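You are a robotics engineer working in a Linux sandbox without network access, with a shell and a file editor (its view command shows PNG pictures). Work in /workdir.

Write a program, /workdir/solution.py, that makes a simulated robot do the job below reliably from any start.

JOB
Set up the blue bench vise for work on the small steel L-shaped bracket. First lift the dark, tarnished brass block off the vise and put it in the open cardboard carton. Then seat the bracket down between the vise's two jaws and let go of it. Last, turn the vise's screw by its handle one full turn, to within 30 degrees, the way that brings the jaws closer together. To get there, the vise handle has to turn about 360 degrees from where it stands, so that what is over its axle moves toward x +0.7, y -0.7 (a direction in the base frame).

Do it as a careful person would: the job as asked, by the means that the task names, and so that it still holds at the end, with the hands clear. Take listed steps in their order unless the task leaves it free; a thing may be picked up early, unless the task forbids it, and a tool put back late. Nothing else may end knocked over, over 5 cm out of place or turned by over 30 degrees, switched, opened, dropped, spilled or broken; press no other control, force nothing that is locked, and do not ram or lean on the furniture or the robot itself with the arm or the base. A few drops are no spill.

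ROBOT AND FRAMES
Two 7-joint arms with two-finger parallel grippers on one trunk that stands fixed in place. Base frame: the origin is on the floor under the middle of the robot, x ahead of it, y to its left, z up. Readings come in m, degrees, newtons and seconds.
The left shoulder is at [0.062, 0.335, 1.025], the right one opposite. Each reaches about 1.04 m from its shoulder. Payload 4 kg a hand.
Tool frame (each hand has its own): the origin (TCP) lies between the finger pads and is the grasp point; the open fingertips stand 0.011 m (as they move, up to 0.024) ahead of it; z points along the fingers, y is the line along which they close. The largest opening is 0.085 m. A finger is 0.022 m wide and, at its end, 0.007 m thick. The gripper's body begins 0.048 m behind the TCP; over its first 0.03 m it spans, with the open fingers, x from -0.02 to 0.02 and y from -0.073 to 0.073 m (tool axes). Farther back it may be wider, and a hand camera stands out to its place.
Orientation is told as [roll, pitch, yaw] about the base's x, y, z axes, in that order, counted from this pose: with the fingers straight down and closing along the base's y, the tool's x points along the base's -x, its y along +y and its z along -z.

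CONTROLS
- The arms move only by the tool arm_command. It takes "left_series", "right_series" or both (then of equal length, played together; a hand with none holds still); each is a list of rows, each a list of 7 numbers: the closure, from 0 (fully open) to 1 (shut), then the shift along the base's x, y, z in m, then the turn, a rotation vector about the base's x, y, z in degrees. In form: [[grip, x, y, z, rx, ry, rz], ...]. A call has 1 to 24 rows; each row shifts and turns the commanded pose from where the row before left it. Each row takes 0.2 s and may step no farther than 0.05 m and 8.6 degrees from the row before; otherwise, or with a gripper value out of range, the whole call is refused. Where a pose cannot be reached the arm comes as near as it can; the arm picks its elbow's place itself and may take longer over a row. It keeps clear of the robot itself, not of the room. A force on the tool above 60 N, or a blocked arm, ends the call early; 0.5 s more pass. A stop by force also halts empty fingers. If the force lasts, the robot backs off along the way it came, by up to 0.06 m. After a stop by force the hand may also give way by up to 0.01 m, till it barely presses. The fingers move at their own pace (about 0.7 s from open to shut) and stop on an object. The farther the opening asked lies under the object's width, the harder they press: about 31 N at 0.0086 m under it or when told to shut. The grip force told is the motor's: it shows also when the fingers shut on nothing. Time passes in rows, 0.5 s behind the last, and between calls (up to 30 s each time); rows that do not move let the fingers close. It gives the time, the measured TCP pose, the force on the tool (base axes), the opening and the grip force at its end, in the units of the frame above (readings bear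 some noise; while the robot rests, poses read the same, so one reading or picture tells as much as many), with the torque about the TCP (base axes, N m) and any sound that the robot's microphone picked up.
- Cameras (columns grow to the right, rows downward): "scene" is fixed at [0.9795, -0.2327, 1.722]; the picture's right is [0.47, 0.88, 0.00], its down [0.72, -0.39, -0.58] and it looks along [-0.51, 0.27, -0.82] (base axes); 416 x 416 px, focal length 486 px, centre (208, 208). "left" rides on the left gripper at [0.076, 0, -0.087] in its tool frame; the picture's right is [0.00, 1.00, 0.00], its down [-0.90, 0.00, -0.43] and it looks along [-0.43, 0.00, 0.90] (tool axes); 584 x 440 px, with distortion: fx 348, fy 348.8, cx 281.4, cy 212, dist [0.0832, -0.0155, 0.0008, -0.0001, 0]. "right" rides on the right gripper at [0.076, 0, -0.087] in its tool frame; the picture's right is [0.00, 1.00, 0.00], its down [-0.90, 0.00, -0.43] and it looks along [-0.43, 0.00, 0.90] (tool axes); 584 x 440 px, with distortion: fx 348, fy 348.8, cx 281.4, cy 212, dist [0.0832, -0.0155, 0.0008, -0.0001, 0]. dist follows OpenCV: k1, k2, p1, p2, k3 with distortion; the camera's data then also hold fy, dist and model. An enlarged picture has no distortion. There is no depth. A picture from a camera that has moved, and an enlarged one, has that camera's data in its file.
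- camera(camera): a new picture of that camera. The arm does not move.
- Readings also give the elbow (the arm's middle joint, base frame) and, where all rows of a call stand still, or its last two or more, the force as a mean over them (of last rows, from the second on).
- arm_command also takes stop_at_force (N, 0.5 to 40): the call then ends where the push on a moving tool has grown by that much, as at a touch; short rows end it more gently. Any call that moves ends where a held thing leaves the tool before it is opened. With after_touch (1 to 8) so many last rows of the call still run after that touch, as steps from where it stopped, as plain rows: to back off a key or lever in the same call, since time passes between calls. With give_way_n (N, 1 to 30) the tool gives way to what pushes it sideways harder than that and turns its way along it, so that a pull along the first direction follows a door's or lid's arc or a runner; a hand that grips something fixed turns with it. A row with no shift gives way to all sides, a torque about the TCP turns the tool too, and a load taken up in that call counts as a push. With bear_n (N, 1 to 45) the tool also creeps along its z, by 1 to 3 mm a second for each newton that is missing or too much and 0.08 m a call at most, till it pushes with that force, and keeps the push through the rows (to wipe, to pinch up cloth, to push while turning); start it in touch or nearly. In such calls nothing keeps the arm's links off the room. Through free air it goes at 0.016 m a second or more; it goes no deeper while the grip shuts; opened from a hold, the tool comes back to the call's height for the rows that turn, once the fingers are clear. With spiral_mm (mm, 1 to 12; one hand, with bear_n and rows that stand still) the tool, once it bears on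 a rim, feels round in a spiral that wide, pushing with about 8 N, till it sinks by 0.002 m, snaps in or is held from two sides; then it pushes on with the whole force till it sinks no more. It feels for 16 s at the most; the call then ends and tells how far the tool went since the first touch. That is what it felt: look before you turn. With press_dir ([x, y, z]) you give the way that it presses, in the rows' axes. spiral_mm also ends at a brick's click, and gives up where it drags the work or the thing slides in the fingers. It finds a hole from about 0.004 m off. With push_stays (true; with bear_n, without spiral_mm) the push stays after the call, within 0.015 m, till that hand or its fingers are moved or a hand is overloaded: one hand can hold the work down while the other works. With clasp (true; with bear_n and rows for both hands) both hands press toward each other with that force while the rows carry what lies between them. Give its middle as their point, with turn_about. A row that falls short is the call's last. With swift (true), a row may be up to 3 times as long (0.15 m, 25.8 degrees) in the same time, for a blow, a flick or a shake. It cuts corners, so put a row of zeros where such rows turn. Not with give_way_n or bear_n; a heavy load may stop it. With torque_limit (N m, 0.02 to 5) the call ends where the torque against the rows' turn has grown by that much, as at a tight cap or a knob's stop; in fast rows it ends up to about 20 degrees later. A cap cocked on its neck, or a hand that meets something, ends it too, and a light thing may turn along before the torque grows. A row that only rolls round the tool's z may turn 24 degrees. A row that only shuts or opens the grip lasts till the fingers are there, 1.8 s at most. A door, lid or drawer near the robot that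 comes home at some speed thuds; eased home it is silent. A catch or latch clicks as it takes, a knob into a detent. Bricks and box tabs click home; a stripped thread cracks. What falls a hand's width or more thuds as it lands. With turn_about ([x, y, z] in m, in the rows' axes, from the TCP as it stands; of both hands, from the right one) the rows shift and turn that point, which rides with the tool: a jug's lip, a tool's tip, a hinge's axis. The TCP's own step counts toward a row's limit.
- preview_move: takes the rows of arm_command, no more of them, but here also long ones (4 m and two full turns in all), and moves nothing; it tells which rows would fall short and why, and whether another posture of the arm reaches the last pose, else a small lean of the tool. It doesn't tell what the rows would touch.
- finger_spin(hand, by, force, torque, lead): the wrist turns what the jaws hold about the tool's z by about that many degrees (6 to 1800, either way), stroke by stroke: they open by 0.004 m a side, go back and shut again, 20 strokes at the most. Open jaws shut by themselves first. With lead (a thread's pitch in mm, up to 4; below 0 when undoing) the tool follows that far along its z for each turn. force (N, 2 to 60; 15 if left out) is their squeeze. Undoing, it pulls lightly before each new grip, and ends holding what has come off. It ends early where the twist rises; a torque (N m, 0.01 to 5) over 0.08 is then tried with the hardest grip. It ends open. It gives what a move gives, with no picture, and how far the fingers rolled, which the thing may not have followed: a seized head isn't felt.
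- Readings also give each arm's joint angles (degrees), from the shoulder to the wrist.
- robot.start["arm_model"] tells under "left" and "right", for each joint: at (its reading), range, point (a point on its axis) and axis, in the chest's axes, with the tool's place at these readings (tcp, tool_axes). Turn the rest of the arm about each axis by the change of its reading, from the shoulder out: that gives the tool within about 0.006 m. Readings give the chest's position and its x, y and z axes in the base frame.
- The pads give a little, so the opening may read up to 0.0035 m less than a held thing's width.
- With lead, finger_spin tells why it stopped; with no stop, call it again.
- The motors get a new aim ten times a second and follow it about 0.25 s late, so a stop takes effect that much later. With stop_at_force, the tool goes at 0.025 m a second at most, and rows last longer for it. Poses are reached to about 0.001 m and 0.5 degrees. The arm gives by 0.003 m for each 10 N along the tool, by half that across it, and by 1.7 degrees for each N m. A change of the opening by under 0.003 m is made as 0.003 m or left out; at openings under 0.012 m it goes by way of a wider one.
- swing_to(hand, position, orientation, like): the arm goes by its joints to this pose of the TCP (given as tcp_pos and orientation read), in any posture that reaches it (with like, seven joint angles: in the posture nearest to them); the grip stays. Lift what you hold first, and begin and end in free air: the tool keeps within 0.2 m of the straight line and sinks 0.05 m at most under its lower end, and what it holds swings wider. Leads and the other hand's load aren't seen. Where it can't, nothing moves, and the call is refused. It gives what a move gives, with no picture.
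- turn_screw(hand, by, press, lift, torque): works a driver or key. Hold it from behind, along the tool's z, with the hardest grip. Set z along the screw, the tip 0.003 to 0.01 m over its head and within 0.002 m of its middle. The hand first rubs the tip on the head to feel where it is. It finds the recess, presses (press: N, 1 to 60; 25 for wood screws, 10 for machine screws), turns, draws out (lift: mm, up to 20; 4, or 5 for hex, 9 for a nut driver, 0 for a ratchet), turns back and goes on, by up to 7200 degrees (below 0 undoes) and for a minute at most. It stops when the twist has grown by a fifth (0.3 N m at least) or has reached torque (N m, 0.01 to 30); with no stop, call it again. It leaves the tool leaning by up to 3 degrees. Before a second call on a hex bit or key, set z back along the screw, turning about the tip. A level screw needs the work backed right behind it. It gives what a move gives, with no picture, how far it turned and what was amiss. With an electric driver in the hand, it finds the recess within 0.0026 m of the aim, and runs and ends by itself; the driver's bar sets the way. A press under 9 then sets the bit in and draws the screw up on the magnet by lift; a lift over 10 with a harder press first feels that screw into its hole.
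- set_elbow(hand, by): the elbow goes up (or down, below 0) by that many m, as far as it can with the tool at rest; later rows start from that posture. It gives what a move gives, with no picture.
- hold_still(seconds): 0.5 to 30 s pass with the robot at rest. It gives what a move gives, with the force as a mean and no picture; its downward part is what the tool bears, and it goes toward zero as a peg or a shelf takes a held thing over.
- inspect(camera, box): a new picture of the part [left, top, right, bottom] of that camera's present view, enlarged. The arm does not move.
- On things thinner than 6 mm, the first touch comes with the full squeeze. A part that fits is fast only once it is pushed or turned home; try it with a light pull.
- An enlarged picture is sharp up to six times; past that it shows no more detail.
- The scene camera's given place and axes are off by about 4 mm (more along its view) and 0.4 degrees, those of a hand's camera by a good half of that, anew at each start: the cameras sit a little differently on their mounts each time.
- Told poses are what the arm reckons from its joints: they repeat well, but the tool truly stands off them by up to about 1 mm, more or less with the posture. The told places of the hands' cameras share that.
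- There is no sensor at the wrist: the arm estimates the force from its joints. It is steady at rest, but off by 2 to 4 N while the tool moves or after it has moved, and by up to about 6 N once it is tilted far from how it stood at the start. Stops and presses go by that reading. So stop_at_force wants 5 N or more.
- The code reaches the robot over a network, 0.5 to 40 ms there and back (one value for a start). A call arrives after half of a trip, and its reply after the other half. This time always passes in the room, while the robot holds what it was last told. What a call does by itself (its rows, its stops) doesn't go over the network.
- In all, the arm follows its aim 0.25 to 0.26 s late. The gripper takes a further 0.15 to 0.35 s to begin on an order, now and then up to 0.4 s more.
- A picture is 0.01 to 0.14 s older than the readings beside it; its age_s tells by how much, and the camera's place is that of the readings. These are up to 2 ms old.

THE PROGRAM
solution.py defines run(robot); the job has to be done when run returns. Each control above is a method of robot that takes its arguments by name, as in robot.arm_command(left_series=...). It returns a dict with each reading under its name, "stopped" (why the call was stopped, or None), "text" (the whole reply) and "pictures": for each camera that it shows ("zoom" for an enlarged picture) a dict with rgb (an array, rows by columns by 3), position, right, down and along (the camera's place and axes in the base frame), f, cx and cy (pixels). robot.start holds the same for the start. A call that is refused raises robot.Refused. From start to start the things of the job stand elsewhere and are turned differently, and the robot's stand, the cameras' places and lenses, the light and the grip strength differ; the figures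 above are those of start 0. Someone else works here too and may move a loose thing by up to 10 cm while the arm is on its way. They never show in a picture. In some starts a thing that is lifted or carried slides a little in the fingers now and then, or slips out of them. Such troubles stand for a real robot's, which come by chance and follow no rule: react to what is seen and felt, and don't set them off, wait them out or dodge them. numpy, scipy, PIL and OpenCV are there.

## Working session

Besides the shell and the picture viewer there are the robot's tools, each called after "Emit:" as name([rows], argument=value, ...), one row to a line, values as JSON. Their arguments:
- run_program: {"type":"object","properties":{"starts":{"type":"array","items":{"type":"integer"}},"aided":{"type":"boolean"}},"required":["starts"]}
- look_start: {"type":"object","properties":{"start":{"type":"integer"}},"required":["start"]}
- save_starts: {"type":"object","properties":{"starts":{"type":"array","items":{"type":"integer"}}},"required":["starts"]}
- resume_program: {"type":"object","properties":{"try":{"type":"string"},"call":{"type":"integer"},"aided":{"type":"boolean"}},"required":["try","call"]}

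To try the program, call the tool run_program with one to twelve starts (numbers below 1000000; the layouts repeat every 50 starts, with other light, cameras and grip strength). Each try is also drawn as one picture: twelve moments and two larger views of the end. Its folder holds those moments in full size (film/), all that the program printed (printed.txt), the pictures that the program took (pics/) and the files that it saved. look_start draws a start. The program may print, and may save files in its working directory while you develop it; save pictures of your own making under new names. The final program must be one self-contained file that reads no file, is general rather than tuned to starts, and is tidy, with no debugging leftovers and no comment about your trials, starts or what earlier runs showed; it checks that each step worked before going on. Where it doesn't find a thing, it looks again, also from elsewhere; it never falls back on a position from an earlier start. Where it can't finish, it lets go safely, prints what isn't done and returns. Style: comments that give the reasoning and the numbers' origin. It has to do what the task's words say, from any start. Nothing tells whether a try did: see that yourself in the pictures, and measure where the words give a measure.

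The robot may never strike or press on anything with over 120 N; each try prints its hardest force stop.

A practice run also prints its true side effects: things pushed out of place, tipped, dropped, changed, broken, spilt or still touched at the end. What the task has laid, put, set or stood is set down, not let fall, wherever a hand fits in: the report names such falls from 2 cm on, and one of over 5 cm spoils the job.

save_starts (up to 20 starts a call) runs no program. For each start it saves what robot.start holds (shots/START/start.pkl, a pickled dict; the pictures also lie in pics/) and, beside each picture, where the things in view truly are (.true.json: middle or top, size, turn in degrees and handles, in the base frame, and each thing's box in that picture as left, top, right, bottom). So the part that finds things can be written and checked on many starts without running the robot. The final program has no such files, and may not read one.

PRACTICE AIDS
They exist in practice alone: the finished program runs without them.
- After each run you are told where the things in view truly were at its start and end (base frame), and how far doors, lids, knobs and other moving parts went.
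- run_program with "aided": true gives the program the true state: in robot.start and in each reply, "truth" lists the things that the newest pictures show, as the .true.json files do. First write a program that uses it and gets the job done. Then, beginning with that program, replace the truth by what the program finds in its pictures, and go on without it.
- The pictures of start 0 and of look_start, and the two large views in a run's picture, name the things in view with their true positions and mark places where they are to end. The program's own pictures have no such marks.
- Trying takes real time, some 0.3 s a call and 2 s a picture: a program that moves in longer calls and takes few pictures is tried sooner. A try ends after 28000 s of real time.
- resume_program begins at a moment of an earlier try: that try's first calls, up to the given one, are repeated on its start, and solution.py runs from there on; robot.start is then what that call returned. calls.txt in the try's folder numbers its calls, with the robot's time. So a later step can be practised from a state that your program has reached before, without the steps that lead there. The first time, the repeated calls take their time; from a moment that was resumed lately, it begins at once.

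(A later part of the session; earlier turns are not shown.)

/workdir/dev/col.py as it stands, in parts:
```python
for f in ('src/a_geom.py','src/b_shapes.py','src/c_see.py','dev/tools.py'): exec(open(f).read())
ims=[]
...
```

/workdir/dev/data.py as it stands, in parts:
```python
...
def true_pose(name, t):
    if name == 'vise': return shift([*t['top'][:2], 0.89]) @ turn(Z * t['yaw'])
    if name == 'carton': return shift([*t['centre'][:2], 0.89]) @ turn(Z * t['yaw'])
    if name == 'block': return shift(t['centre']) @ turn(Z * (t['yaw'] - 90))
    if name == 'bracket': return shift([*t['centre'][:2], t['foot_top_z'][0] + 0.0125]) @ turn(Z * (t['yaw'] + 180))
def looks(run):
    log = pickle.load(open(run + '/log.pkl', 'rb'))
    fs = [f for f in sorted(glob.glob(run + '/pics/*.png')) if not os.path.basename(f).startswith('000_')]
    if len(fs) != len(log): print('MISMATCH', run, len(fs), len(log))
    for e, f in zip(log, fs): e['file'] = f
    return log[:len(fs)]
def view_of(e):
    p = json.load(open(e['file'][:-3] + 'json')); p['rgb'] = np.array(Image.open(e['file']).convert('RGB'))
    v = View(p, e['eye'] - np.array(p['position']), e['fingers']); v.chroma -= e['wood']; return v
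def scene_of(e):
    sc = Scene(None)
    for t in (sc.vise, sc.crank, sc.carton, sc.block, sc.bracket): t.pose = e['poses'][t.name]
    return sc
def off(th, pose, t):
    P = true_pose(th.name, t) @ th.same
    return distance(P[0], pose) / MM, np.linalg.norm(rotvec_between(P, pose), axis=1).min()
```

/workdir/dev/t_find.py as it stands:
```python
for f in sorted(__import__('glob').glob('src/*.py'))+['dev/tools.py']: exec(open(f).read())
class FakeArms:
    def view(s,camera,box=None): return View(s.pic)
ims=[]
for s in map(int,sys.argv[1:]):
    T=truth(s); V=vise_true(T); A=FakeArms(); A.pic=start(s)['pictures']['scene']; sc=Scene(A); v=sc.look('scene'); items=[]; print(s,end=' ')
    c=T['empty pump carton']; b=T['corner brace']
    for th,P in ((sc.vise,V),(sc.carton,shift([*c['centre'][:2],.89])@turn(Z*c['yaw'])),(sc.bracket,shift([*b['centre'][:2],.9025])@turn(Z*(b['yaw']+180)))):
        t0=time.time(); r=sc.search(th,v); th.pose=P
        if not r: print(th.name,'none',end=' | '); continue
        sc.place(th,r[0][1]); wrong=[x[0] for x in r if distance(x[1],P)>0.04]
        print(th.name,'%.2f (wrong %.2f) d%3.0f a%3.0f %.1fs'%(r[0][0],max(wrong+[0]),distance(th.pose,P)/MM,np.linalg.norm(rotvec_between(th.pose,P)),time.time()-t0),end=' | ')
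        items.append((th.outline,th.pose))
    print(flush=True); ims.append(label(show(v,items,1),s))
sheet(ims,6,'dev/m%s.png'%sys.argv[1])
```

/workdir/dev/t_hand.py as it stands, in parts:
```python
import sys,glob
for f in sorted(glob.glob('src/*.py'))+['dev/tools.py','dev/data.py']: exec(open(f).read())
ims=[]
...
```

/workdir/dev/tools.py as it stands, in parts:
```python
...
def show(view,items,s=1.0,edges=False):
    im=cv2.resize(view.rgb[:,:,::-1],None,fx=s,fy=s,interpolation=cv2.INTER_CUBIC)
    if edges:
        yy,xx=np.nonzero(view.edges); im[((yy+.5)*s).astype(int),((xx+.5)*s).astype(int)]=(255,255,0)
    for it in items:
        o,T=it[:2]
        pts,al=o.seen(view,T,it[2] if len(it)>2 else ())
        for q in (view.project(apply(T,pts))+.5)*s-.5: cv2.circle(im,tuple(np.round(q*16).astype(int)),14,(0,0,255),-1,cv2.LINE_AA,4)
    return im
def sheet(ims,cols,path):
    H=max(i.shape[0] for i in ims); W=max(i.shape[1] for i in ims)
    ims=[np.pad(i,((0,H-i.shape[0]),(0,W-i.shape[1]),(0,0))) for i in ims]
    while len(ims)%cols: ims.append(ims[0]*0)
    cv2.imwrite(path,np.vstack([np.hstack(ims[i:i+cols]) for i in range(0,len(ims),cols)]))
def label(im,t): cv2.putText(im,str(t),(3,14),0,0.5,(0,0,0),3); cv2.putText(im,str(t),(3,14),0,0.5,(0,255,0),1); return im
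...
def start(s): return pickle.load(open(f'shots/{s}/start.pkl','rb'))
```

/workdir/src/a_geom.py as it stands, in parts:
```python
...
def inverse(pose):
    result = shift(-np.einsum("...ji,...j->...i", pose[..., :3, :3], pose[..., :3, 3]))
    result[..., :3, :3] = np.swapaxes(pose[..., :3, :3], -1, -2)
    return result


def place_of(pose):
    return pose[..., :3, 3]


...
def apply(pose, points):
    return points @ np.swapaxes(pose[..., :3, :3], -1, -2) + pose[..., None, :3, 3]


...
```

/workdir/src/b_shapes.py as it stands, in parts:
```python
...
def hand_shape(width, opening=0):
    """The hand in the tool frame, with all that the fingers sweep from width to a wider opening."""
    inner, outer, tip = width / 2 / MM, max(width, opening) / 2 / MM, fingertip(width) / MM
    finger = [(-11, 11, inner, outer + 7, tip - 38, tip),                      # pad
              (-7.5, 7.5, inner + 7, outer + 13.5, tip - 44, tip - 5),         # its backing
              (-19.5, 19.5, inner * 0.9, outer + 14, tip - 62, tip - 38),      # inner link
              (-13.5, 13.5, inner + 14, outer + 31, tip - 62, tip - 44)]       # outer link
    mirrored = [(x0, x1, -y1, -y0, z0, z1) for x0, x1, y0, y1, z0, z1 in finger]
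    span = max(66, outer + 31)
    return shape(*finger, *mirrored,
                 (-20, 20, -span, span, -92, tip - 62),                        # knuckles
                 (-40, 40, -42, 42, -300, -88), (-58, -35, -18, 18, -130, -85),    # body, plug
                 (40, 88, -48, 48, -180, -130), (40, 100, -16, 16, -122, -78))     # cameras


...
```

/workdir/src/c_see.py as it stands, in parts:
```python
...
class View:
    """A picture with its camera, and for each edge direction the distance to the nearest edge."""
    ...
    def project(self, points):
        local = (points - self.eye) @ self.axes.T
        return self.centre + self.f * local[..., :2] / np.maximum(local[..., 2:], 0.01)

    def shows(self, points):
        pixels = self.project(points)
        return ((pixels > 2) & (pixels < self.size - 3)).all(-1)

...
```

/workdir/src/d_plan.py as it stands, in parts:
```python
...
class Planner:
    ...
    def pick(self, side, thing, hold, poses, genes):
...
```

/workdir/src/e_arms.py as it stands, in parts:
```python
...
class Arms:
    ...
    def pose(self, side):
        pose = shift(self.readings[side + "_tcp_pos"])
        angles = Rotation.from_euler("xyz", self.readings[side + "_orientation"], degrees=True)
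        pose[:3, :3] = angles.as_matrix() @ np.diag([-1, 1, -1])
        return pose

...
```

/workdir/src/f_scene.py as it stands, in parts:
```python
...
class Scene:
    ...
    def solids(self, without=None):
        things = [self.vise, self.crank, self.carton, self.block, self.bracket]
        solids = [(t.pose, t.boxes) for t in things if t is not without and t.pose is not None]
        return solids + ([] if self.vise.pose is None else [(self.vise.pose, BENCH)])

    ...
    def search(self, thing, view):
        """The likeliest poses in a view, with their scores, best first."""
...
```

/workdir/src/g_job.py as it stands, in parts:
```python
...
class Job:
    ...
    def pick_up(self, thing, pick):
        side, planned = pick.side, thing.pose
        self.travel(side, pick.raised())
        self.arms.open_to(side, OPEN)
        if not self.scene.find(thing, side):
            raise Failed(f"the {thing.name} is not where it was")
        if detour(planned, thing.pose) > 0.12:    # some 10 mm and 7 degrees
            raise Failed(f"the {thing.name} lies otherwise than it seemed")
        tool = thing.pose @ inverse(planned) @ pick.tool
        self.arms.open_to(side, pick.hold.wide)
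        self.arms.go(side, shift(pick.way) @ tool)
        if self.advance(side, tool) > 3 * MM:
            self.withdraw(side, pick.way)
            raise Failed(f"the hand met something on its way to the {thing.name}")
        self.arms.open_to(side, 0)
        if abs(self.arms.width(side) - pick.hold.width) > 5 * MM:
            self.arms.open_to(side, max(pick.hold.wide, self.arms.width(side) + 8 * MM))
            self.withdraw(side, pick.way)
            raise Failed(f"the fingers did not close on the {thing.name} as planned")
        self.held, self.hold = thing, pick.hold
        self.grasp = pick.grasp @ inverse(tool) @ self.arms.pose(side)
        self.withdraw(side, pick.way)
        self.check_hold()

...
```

View /workdir/dev/m.png

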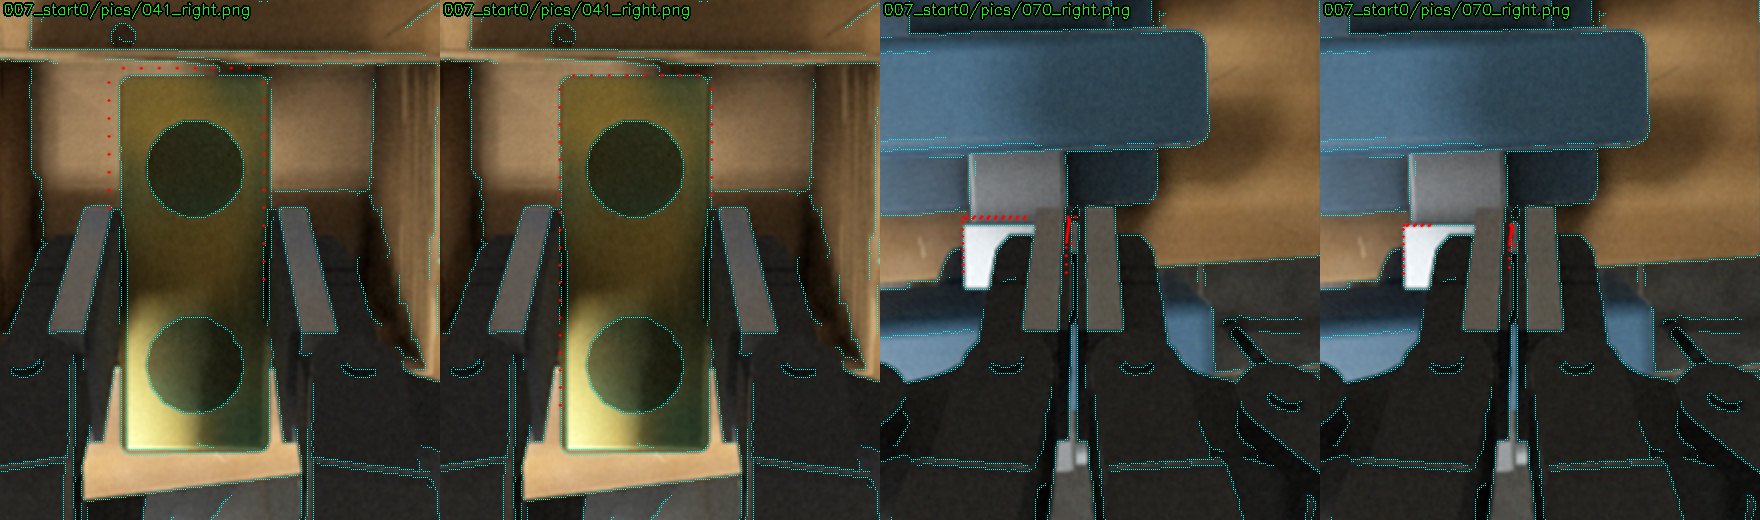

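```bash
cd /workdir && python - <<'EOF'
p='src/b_shapes.py'; s=open(p).read()
s=s.replace("(-19.5, 19.5, inner * 0.9, outer + 14, tip - 62, tip - 38),      # inner link","(-19.5, 19.5, inner * 0.9, outer + 14, -52, tip - 38),           # inner link")
s=s.replace("(-13.5, 13.5, inner + 14, outer + 31, tip - 62, tip - 44)]       # outer link","(-13.5, 13.5, inner + 14, outer + 31, -52, tip - 44)]            # outer link")
s=s.replace("(-20, 20, -span, span, -92, tip - 62),                        # knuckles","(-20, 20, -span, span, -92, -48),                             # knuckles")
open(p,'w').write(s)
p='src/g_job.py'; s=open(p).read()
s=s.replace("""        self.held, self.hold = thing, pick.hold
        self.grasp = pick.grasp @ inverse(tool) @ self.arms.pose(side)
""","""        self.held, self.hold, self.grasp = thing, pick.hold, pick.grasp
""")
open(p,'w').write(s)
EOF
cat > dev/t_search.py <<'EOF'
import sys,glob
for f in sorted(glob.glob('src/*.py'))+['dev/tools.py','dev/data.py']: exec(open(f).read())
name=sys.argv[1]; mode=sys.argv[2]; ims=[]
for run in sys.argv[3:]:
  for e in looks(run):
    if e['held']==name or name not in e['truth'] or (mode=='asked' and name not in e['asked']): continue
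    if e['poses']['vise'] is None and name!='vise': continue
    v=view_of(e); sc=scene_of(e); th=getattr(sc,name); t=e['truth'][name]; t0=time.time()
    if name not in e['asked']: th.pose=None
    r=sc.search(th,v); dt=time.time()-t0
    P=true_pose(name,t); lim=40 if e['camera']=='scene' else 8
    offs=[off(th,p,t) for _,p in r]
    good=[(s,o) for (s,p),o in zip(r,offs) if o[0]<lim and (o[1]<12 or t.get('tilt',0) and t['tilt']>3)]
    near=[s for (s,p),o in zip(r,offs) if o[0]<max(lim,15) and not(o[0]<lim and (o[1]<12 or t.get('tilt',0) and t['tilt']>3))]
    bad=[s for (s,p),o in zip(r,offs) if o[0]>=max(lim,15)]
    vis=name in e['shown'] and v.shows(apply(P,th.corners)).mean()
    g=good[0][0] if good else 0; b=max(bad+[0]); n=max(near+[0])
    flag='!!' if (vis==1 and (g<0.5 or g<max(b,n))) or (b>0.5 and b>g) else ''
    print(e['file'][5:].replace('pics/','').replace('.png','').ljust(26),'vis %.1f d%3.0f good %.2f'%(vis,np.linalg.norm(place_of(P)-v.eye)*100,g),'(%4.1f %3.0f)'%good[0][1] if good else ' '*10,'near %.2f bad %.2f %.1fs'%(n,b,dt),flag,flush=True)
    if flag and r:
        c=v.project(place_of(r[0][1])); h=max(35,int(th.size*v.f/np.linalg.norm(place_of(r[0][1])-v.eye))); k=150/h
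        im=show(v,[(th.outline,r[0][1],sc.solids(th)+v.fingers)],k,k<3); im=np.pad(im,((300,300),(300,300),(0,0))); x,y=(np.clip(c,0,v.size)*k).astype(int)+300
        ims.append(label(im[y-150:y+150,x-150:x+150].copy(),e['file'][5:].replace('pics/','')+' %.2f'%r[0][0]))
if ims: sheet(ims[:30],6,'dev/m.png')
EOF
export OMP_NUM_THREADS=1; python dev/t_search.py bracket all runs/007_start0 | head -24 & python dev/t_find.py $(seq 0 11) > /tmp/o1; wait; cat /tmp/o1
```

```text
007_start0/014_right       vis 1.0 d 40 good 0.61 ( 2.1   2) near 0.00 bad 0.60 3.5s 
007_start0/015_scene       vis 1.0 d 96 good 0.00            near 0.00 bad 0.64 3.5s !!
007_start0/019_right       vis 1.0 d 33 good 0.75 ( 3.0   1) near 0.79 bad 0.53 2.3s !!
007_start0/020_scene       vis 1.0 d 96 good 0.63 (10.8   1) near 0.00 bad 0.61 3.6s 
007_start0/021_zoom        vis 0.0 d 96 good 0.00            near 0.00 bad 0.80 1.6s !!
007_start0/022_scene       vis 1.0 d 96 good 0.63 (10.8   1) near 0.00 bad 0.59 3.5s 
007_start0/023_zoom        vis 0.0 d 96 good 0.00            near 0.00 bad 0.68 1.3s !!
007_start0/027_right       vis 1.0 d 45 good 0.00            near 0.00 bad 0.99 3.4s !!
007_start0/031_right       vis 0.4 d 40 good 0.00            near 0.00 bad 0.68 2.3s !!
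007_start0/041_right       vis 1.0 d 29 good 0.82 ( 2.0   1) near 0.00 bad 0.68 2.8s 
007_start0/050_right       vis 1.0 d 30 good 0.00            near 0.00 bad 0.42 2.1s !!
007_start0/054_right       vis 1.0 d 27 good 0.56 ( 2.3   0) near 0.63 bad 0.00 0.9s !!
007_start0/055_zoom        vis 0.0 d 27 good 0.00            near 0.00 bad 0.64 0.2s !!
0 vise 0.55 (wrong 0.25) d 11 a  0 0.3s | carton 0.55 (wrong 0.33) d 16 a  2 0.9s | bracket 0.65 (wrong 0.61) d 15 a  1 3.8s | 
1 vise 0.32 (wrong 0.17) d  4 a  0 0.3s | carton 0.51 (wrong 0.42) d  5 a  0 1.0s | bracket 0.75 (wrong 0.75) d725 a168 3.5s | 
2 vise 0.34 (wrong 0.23) d 12 a  0 0.5s | carton 0.49 (wrong 0.31) d 10 a  0 0.5s | bracket 0.48 (wrong 0.48) d168 a  0 3.4s | 
3 vise 0.40 (wrong 0.19) d  8 a  0 0.3s | carton 0.47 (wrong 0.34) d 13 a  2 0.9s | bracket 0.76 (wrong 0.76) d698 a 82 3.4s | 
4 vise 0.53 (wrong 0.31) d  7 a  0 0.3s | carton 0.59 (wrong 0.42) d 14 a  1 1.1s | bracket 0.62 (wrong 0.62) d673 a 29 3.8s | 
5 vise 0.30 (wrong 0.26) d 10 a  2 0.5s | carton 0.40 (wrong 0.40) d  4 a  1 0.7s | bracket 0.81 (wrong 0.81) d314 a156 3.5s | 
6 vise 0.62 (wrong 0.26) d  9 a  0 0.3s | carton 0.44 (wrong 0.41) d 10 a  1 0.9s | bracket 0.61 (wrong 0.61) d191 a 32 3.6s | 
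7 vise 0.58 (wrong 0.32) d  8 a  0 0.4s | carton 0.51 (wrong 0.35) d 11 a  1 0.8s | bracket 0.71 (wrong 0.66) d 10 a178 3.7s | 
8 vise 0.37 (wrong 0.14) d  5 a  0 0.4s | carton 0.50 (wrong 0.35) d  7 a  0 0.9s | bracket 0.65 (wrong 0.65) d849 a128 3.5s | 
9 vise 0.47 (wrong 0.25) d  7 a  0 0.3s | carton 0.44 (wrong 0.34) d  9 a  1 1.0s | bracket 0.59 (wrong 0.59) d245 a 92 3.7s | 
10 vise 0.42 (wrong 0.25) d  1 a  0 0.3s | carton 0.59 (wrong 0.36) d  3 a  1 0.8s | bracket 0.88 (wrong 0.88) d223 a154 3.5s | 
11 vise 0.34 (wrong 0.18) d 28 a  1 0.4s | carton 0.37 (wrong 0.35) d 22 a  0 0.6s | bracket 0.56 (wrong 0.56) d276 a145 3.3s | Traceback (most recent call last):
  File "/workdir/dev/t_search.py", line 22, in <module>
    im=show(v,[(th.outline,r[0][1],sc.solids(th)+v.fingers)],k,k<3); im=np.pad(im,((300,300),(300,300),(0,0))); x,y=(np.clip(c,0,v.size)*k).astype(int)+300
  File "<string>", line 6, in show
IndexError: index 286 is out of bounds for axis 0 with size 286
```

```bash
cd /workdir && sed -i 's/im\[((yy+.5)\*s).astype(int),((xx+.5)\*s).astype(int)\]/im[np.minimum((yy+.5)*s,im.shape[0]-1).astype(int),np.minimum((xx+.5)*s,im.shape[1]-1).astype(int)]/' dev/tools.py && cat > dev/noise.py <<'EOF'
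import sys,glob
for f in sorted(glob.glob('src/*.py'))+['dev/tools.py','dev/data.py']: exec(open(f).read())
for s in range(0,35,4):
  for c in ('scene','right'):
    v=View(start(s)['pictures'][c]); dx,dy=[cv2.Sobel(v.log,cv2.CV_32F,*o)/8 for o in ((1,0),(0,1))]; m=np.hypot(dx,dy).max(2); b=np.exp(v.log).mean(2)
    print(s,c,[ '%.4f'%np.quantile(m[(b>lo)&(b<hi)],.3) if ((b>lo)&(b<hi)).sum()>500 else '-' for lo,hi in ((12,35),(35,50),(50,70),(70,100),(100,140),(140,200),(200,270))], '%.2f'%np.quantile(m*b,.3))
EOF
export OMP_NUM_THREADS=1; python dev/noise.py & python dev/t_search.py bracket all runs/007_start0 | tail -22; wait
```

```text
0 scene ['0.0214', '0.0352', '0.0159', '0.0119', '0.0147', '0.0109', '-'] 1.22
0 right ['0.0319', '0.0213', '0.0140', '0.0144', '0.0195', '0.0096', '0.0037'] 1.11
4 scene ['0.0204', '0.0332', '0.0209', '0.0140', '0.0150', '0.0047', '0.0056'] 1.18
4 right ['0.0181', '0.0089', '0.0094', '0.0140', '0.0128', '0.0043', '-'] 0.69
8 scene ['0.0308', '0.0408', '0.0210', '0.0132', '0.0149', '0.0052', '0.0049'] 1.21
8 right ['0.0295', '0.0140', '0.0133', '0.0113', '0.0103', '0.0066', '0.0039'] 0.88
12 scene ['0.0184', '0.0238', '0.0117', '0.0119', '0.0167', '0.0047', '-'] 0.99
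12 right ['0.0152', '0.0080', '0.0096', '0.0137', '0.0095', '0.0046', '-'] 0.61
16 scene ['0.0714', '0.0340', '0.0199', '0.0216', '0.0201', '0.0060', '0.0037'] 1.17
16 right ['0.0244', '0.0124', '0.0108', '0.0154', '0.0135', '0.0052', '-'] 0.76
20 scene ['0.0315', '0.0357', '0.0180', '0.0159', '0.0168', '0.0056', '0.0056'] 1.28
20 right ['0.0295', '0.0212', '0.0191', '0.0203', '0.0119', '-', '-'] 1.08
24 scene ['0.0369', '0.0220', '0.0139', '0.0222', '0.0100', '0.0040', '0.0053'] 0.91
24 right ['0.0219', '0.0091', '0.0090', '0.0119', '0.0117', '0.0066', '-'] 0.67
28 scene ['0.0391', '0.0244', '0.0135', '0.0220', '0.0126', '0.0038', '0.0031'] 0.88
28 right ['0.0233', '0.0105', '0.0099', '0.0160', '0.0135', '0.0049', '-'] 0.71
32 scene ['0.0330', '0.0376', '0.0191', '0.0181', '0.0188', '0.0088', '0.0044'] 1.47
32 right ['0.0306', '0.0159', '0.0132', '0.0149', '0.0151', '0.0071', '-'] 0.94
007_start0/054_right       vis 1.0 d 27 good 0.56 ( 2.3   0) near 0.63 bad 0.00 1.0s !!
007_start0/055_zoom        vis 0.0 d 27 good 0.00            near 0.00 bad 0.64 0.2s !!
007_start0/059_right       vis 1.0 d 20 good 0.78 ( 2.3   1) near 0.48 bad 0.00 1.3s 
007_start0/078_right       vis 1.0 d 20 good 0.00            near 0.00 bad 0.66 2.5s !!
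007_start0/079_zoom        vis 0.0 d 20 good 0.00            near 0.00 bad 0.59 0.2s !!
007_start0/083_right       vis 0.4 d 25 good 0.00            near 0.00 bad 0.58 0.7s !!
007_start0/087_right       vis 0.0 d 20 good 0.00            near 0.00 bad 0.77 0.6s !!
007_start0/102_right       vis 0.0 d 19 good 0.00            near 0.00 bad 0.50 0.8s !!
007_start0/106_right       vis 0.0 d 17 good 0.00            near 0.00 bad 0.57 0.7s !!
007_start0/112_right       vis 0.0 d 17 good 0.00            near 0.00 bad 0.73 0.4s !!
007_start0/115_right       vis 0.0 d 16 good 0.00            near 0.00 bad 0.00 0.0s 
007_start0/121_right       vis 0.0 d 20 good 0.00            near 0.00 bad 0.87 0.3s !!
007_start0/124_right       vis 0.0 d 20 good 0.00            near 0.00 bad 0.80 0.6s !!
007_start0/139_right       vis 0.0 d 19 good 0.00            near 0.00 bad 0.74 0.7s !!
007_start0/143_right       vis 0.0 d 17 good 0.00            near 0.00 bad 0.50 0.6s 
007_start0/148_right       vis 0.0 d 16 good 0.00            near 0.00 bad 0.75 0.4s !!
007_start0/152_right       vis 0.0 d 16 good 0.00            near 0.00 bad 0.96 0.3s !!
007_start0/157_right       vis 0.0 d 20 good 0.00            near 0.00 bad 0.65 0.3s !!
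007_start0/160_right       vis 0.0 d 17 good 0.00            near 0.00 bad 0.55 0.6s !!
007_start0/176_right       vis 0.0 d 16 good 0.00            near 0.00 bad 0.56 0.6s !!
007_start0/180_right       vis 0.0 d 18 good 0.00            near 0.00 bad 0.56 0.6s !!
007_start0/185_right       vis 0.0 d 17 good 0.00            near 0.00 bad 0.71 0.4s !!
```

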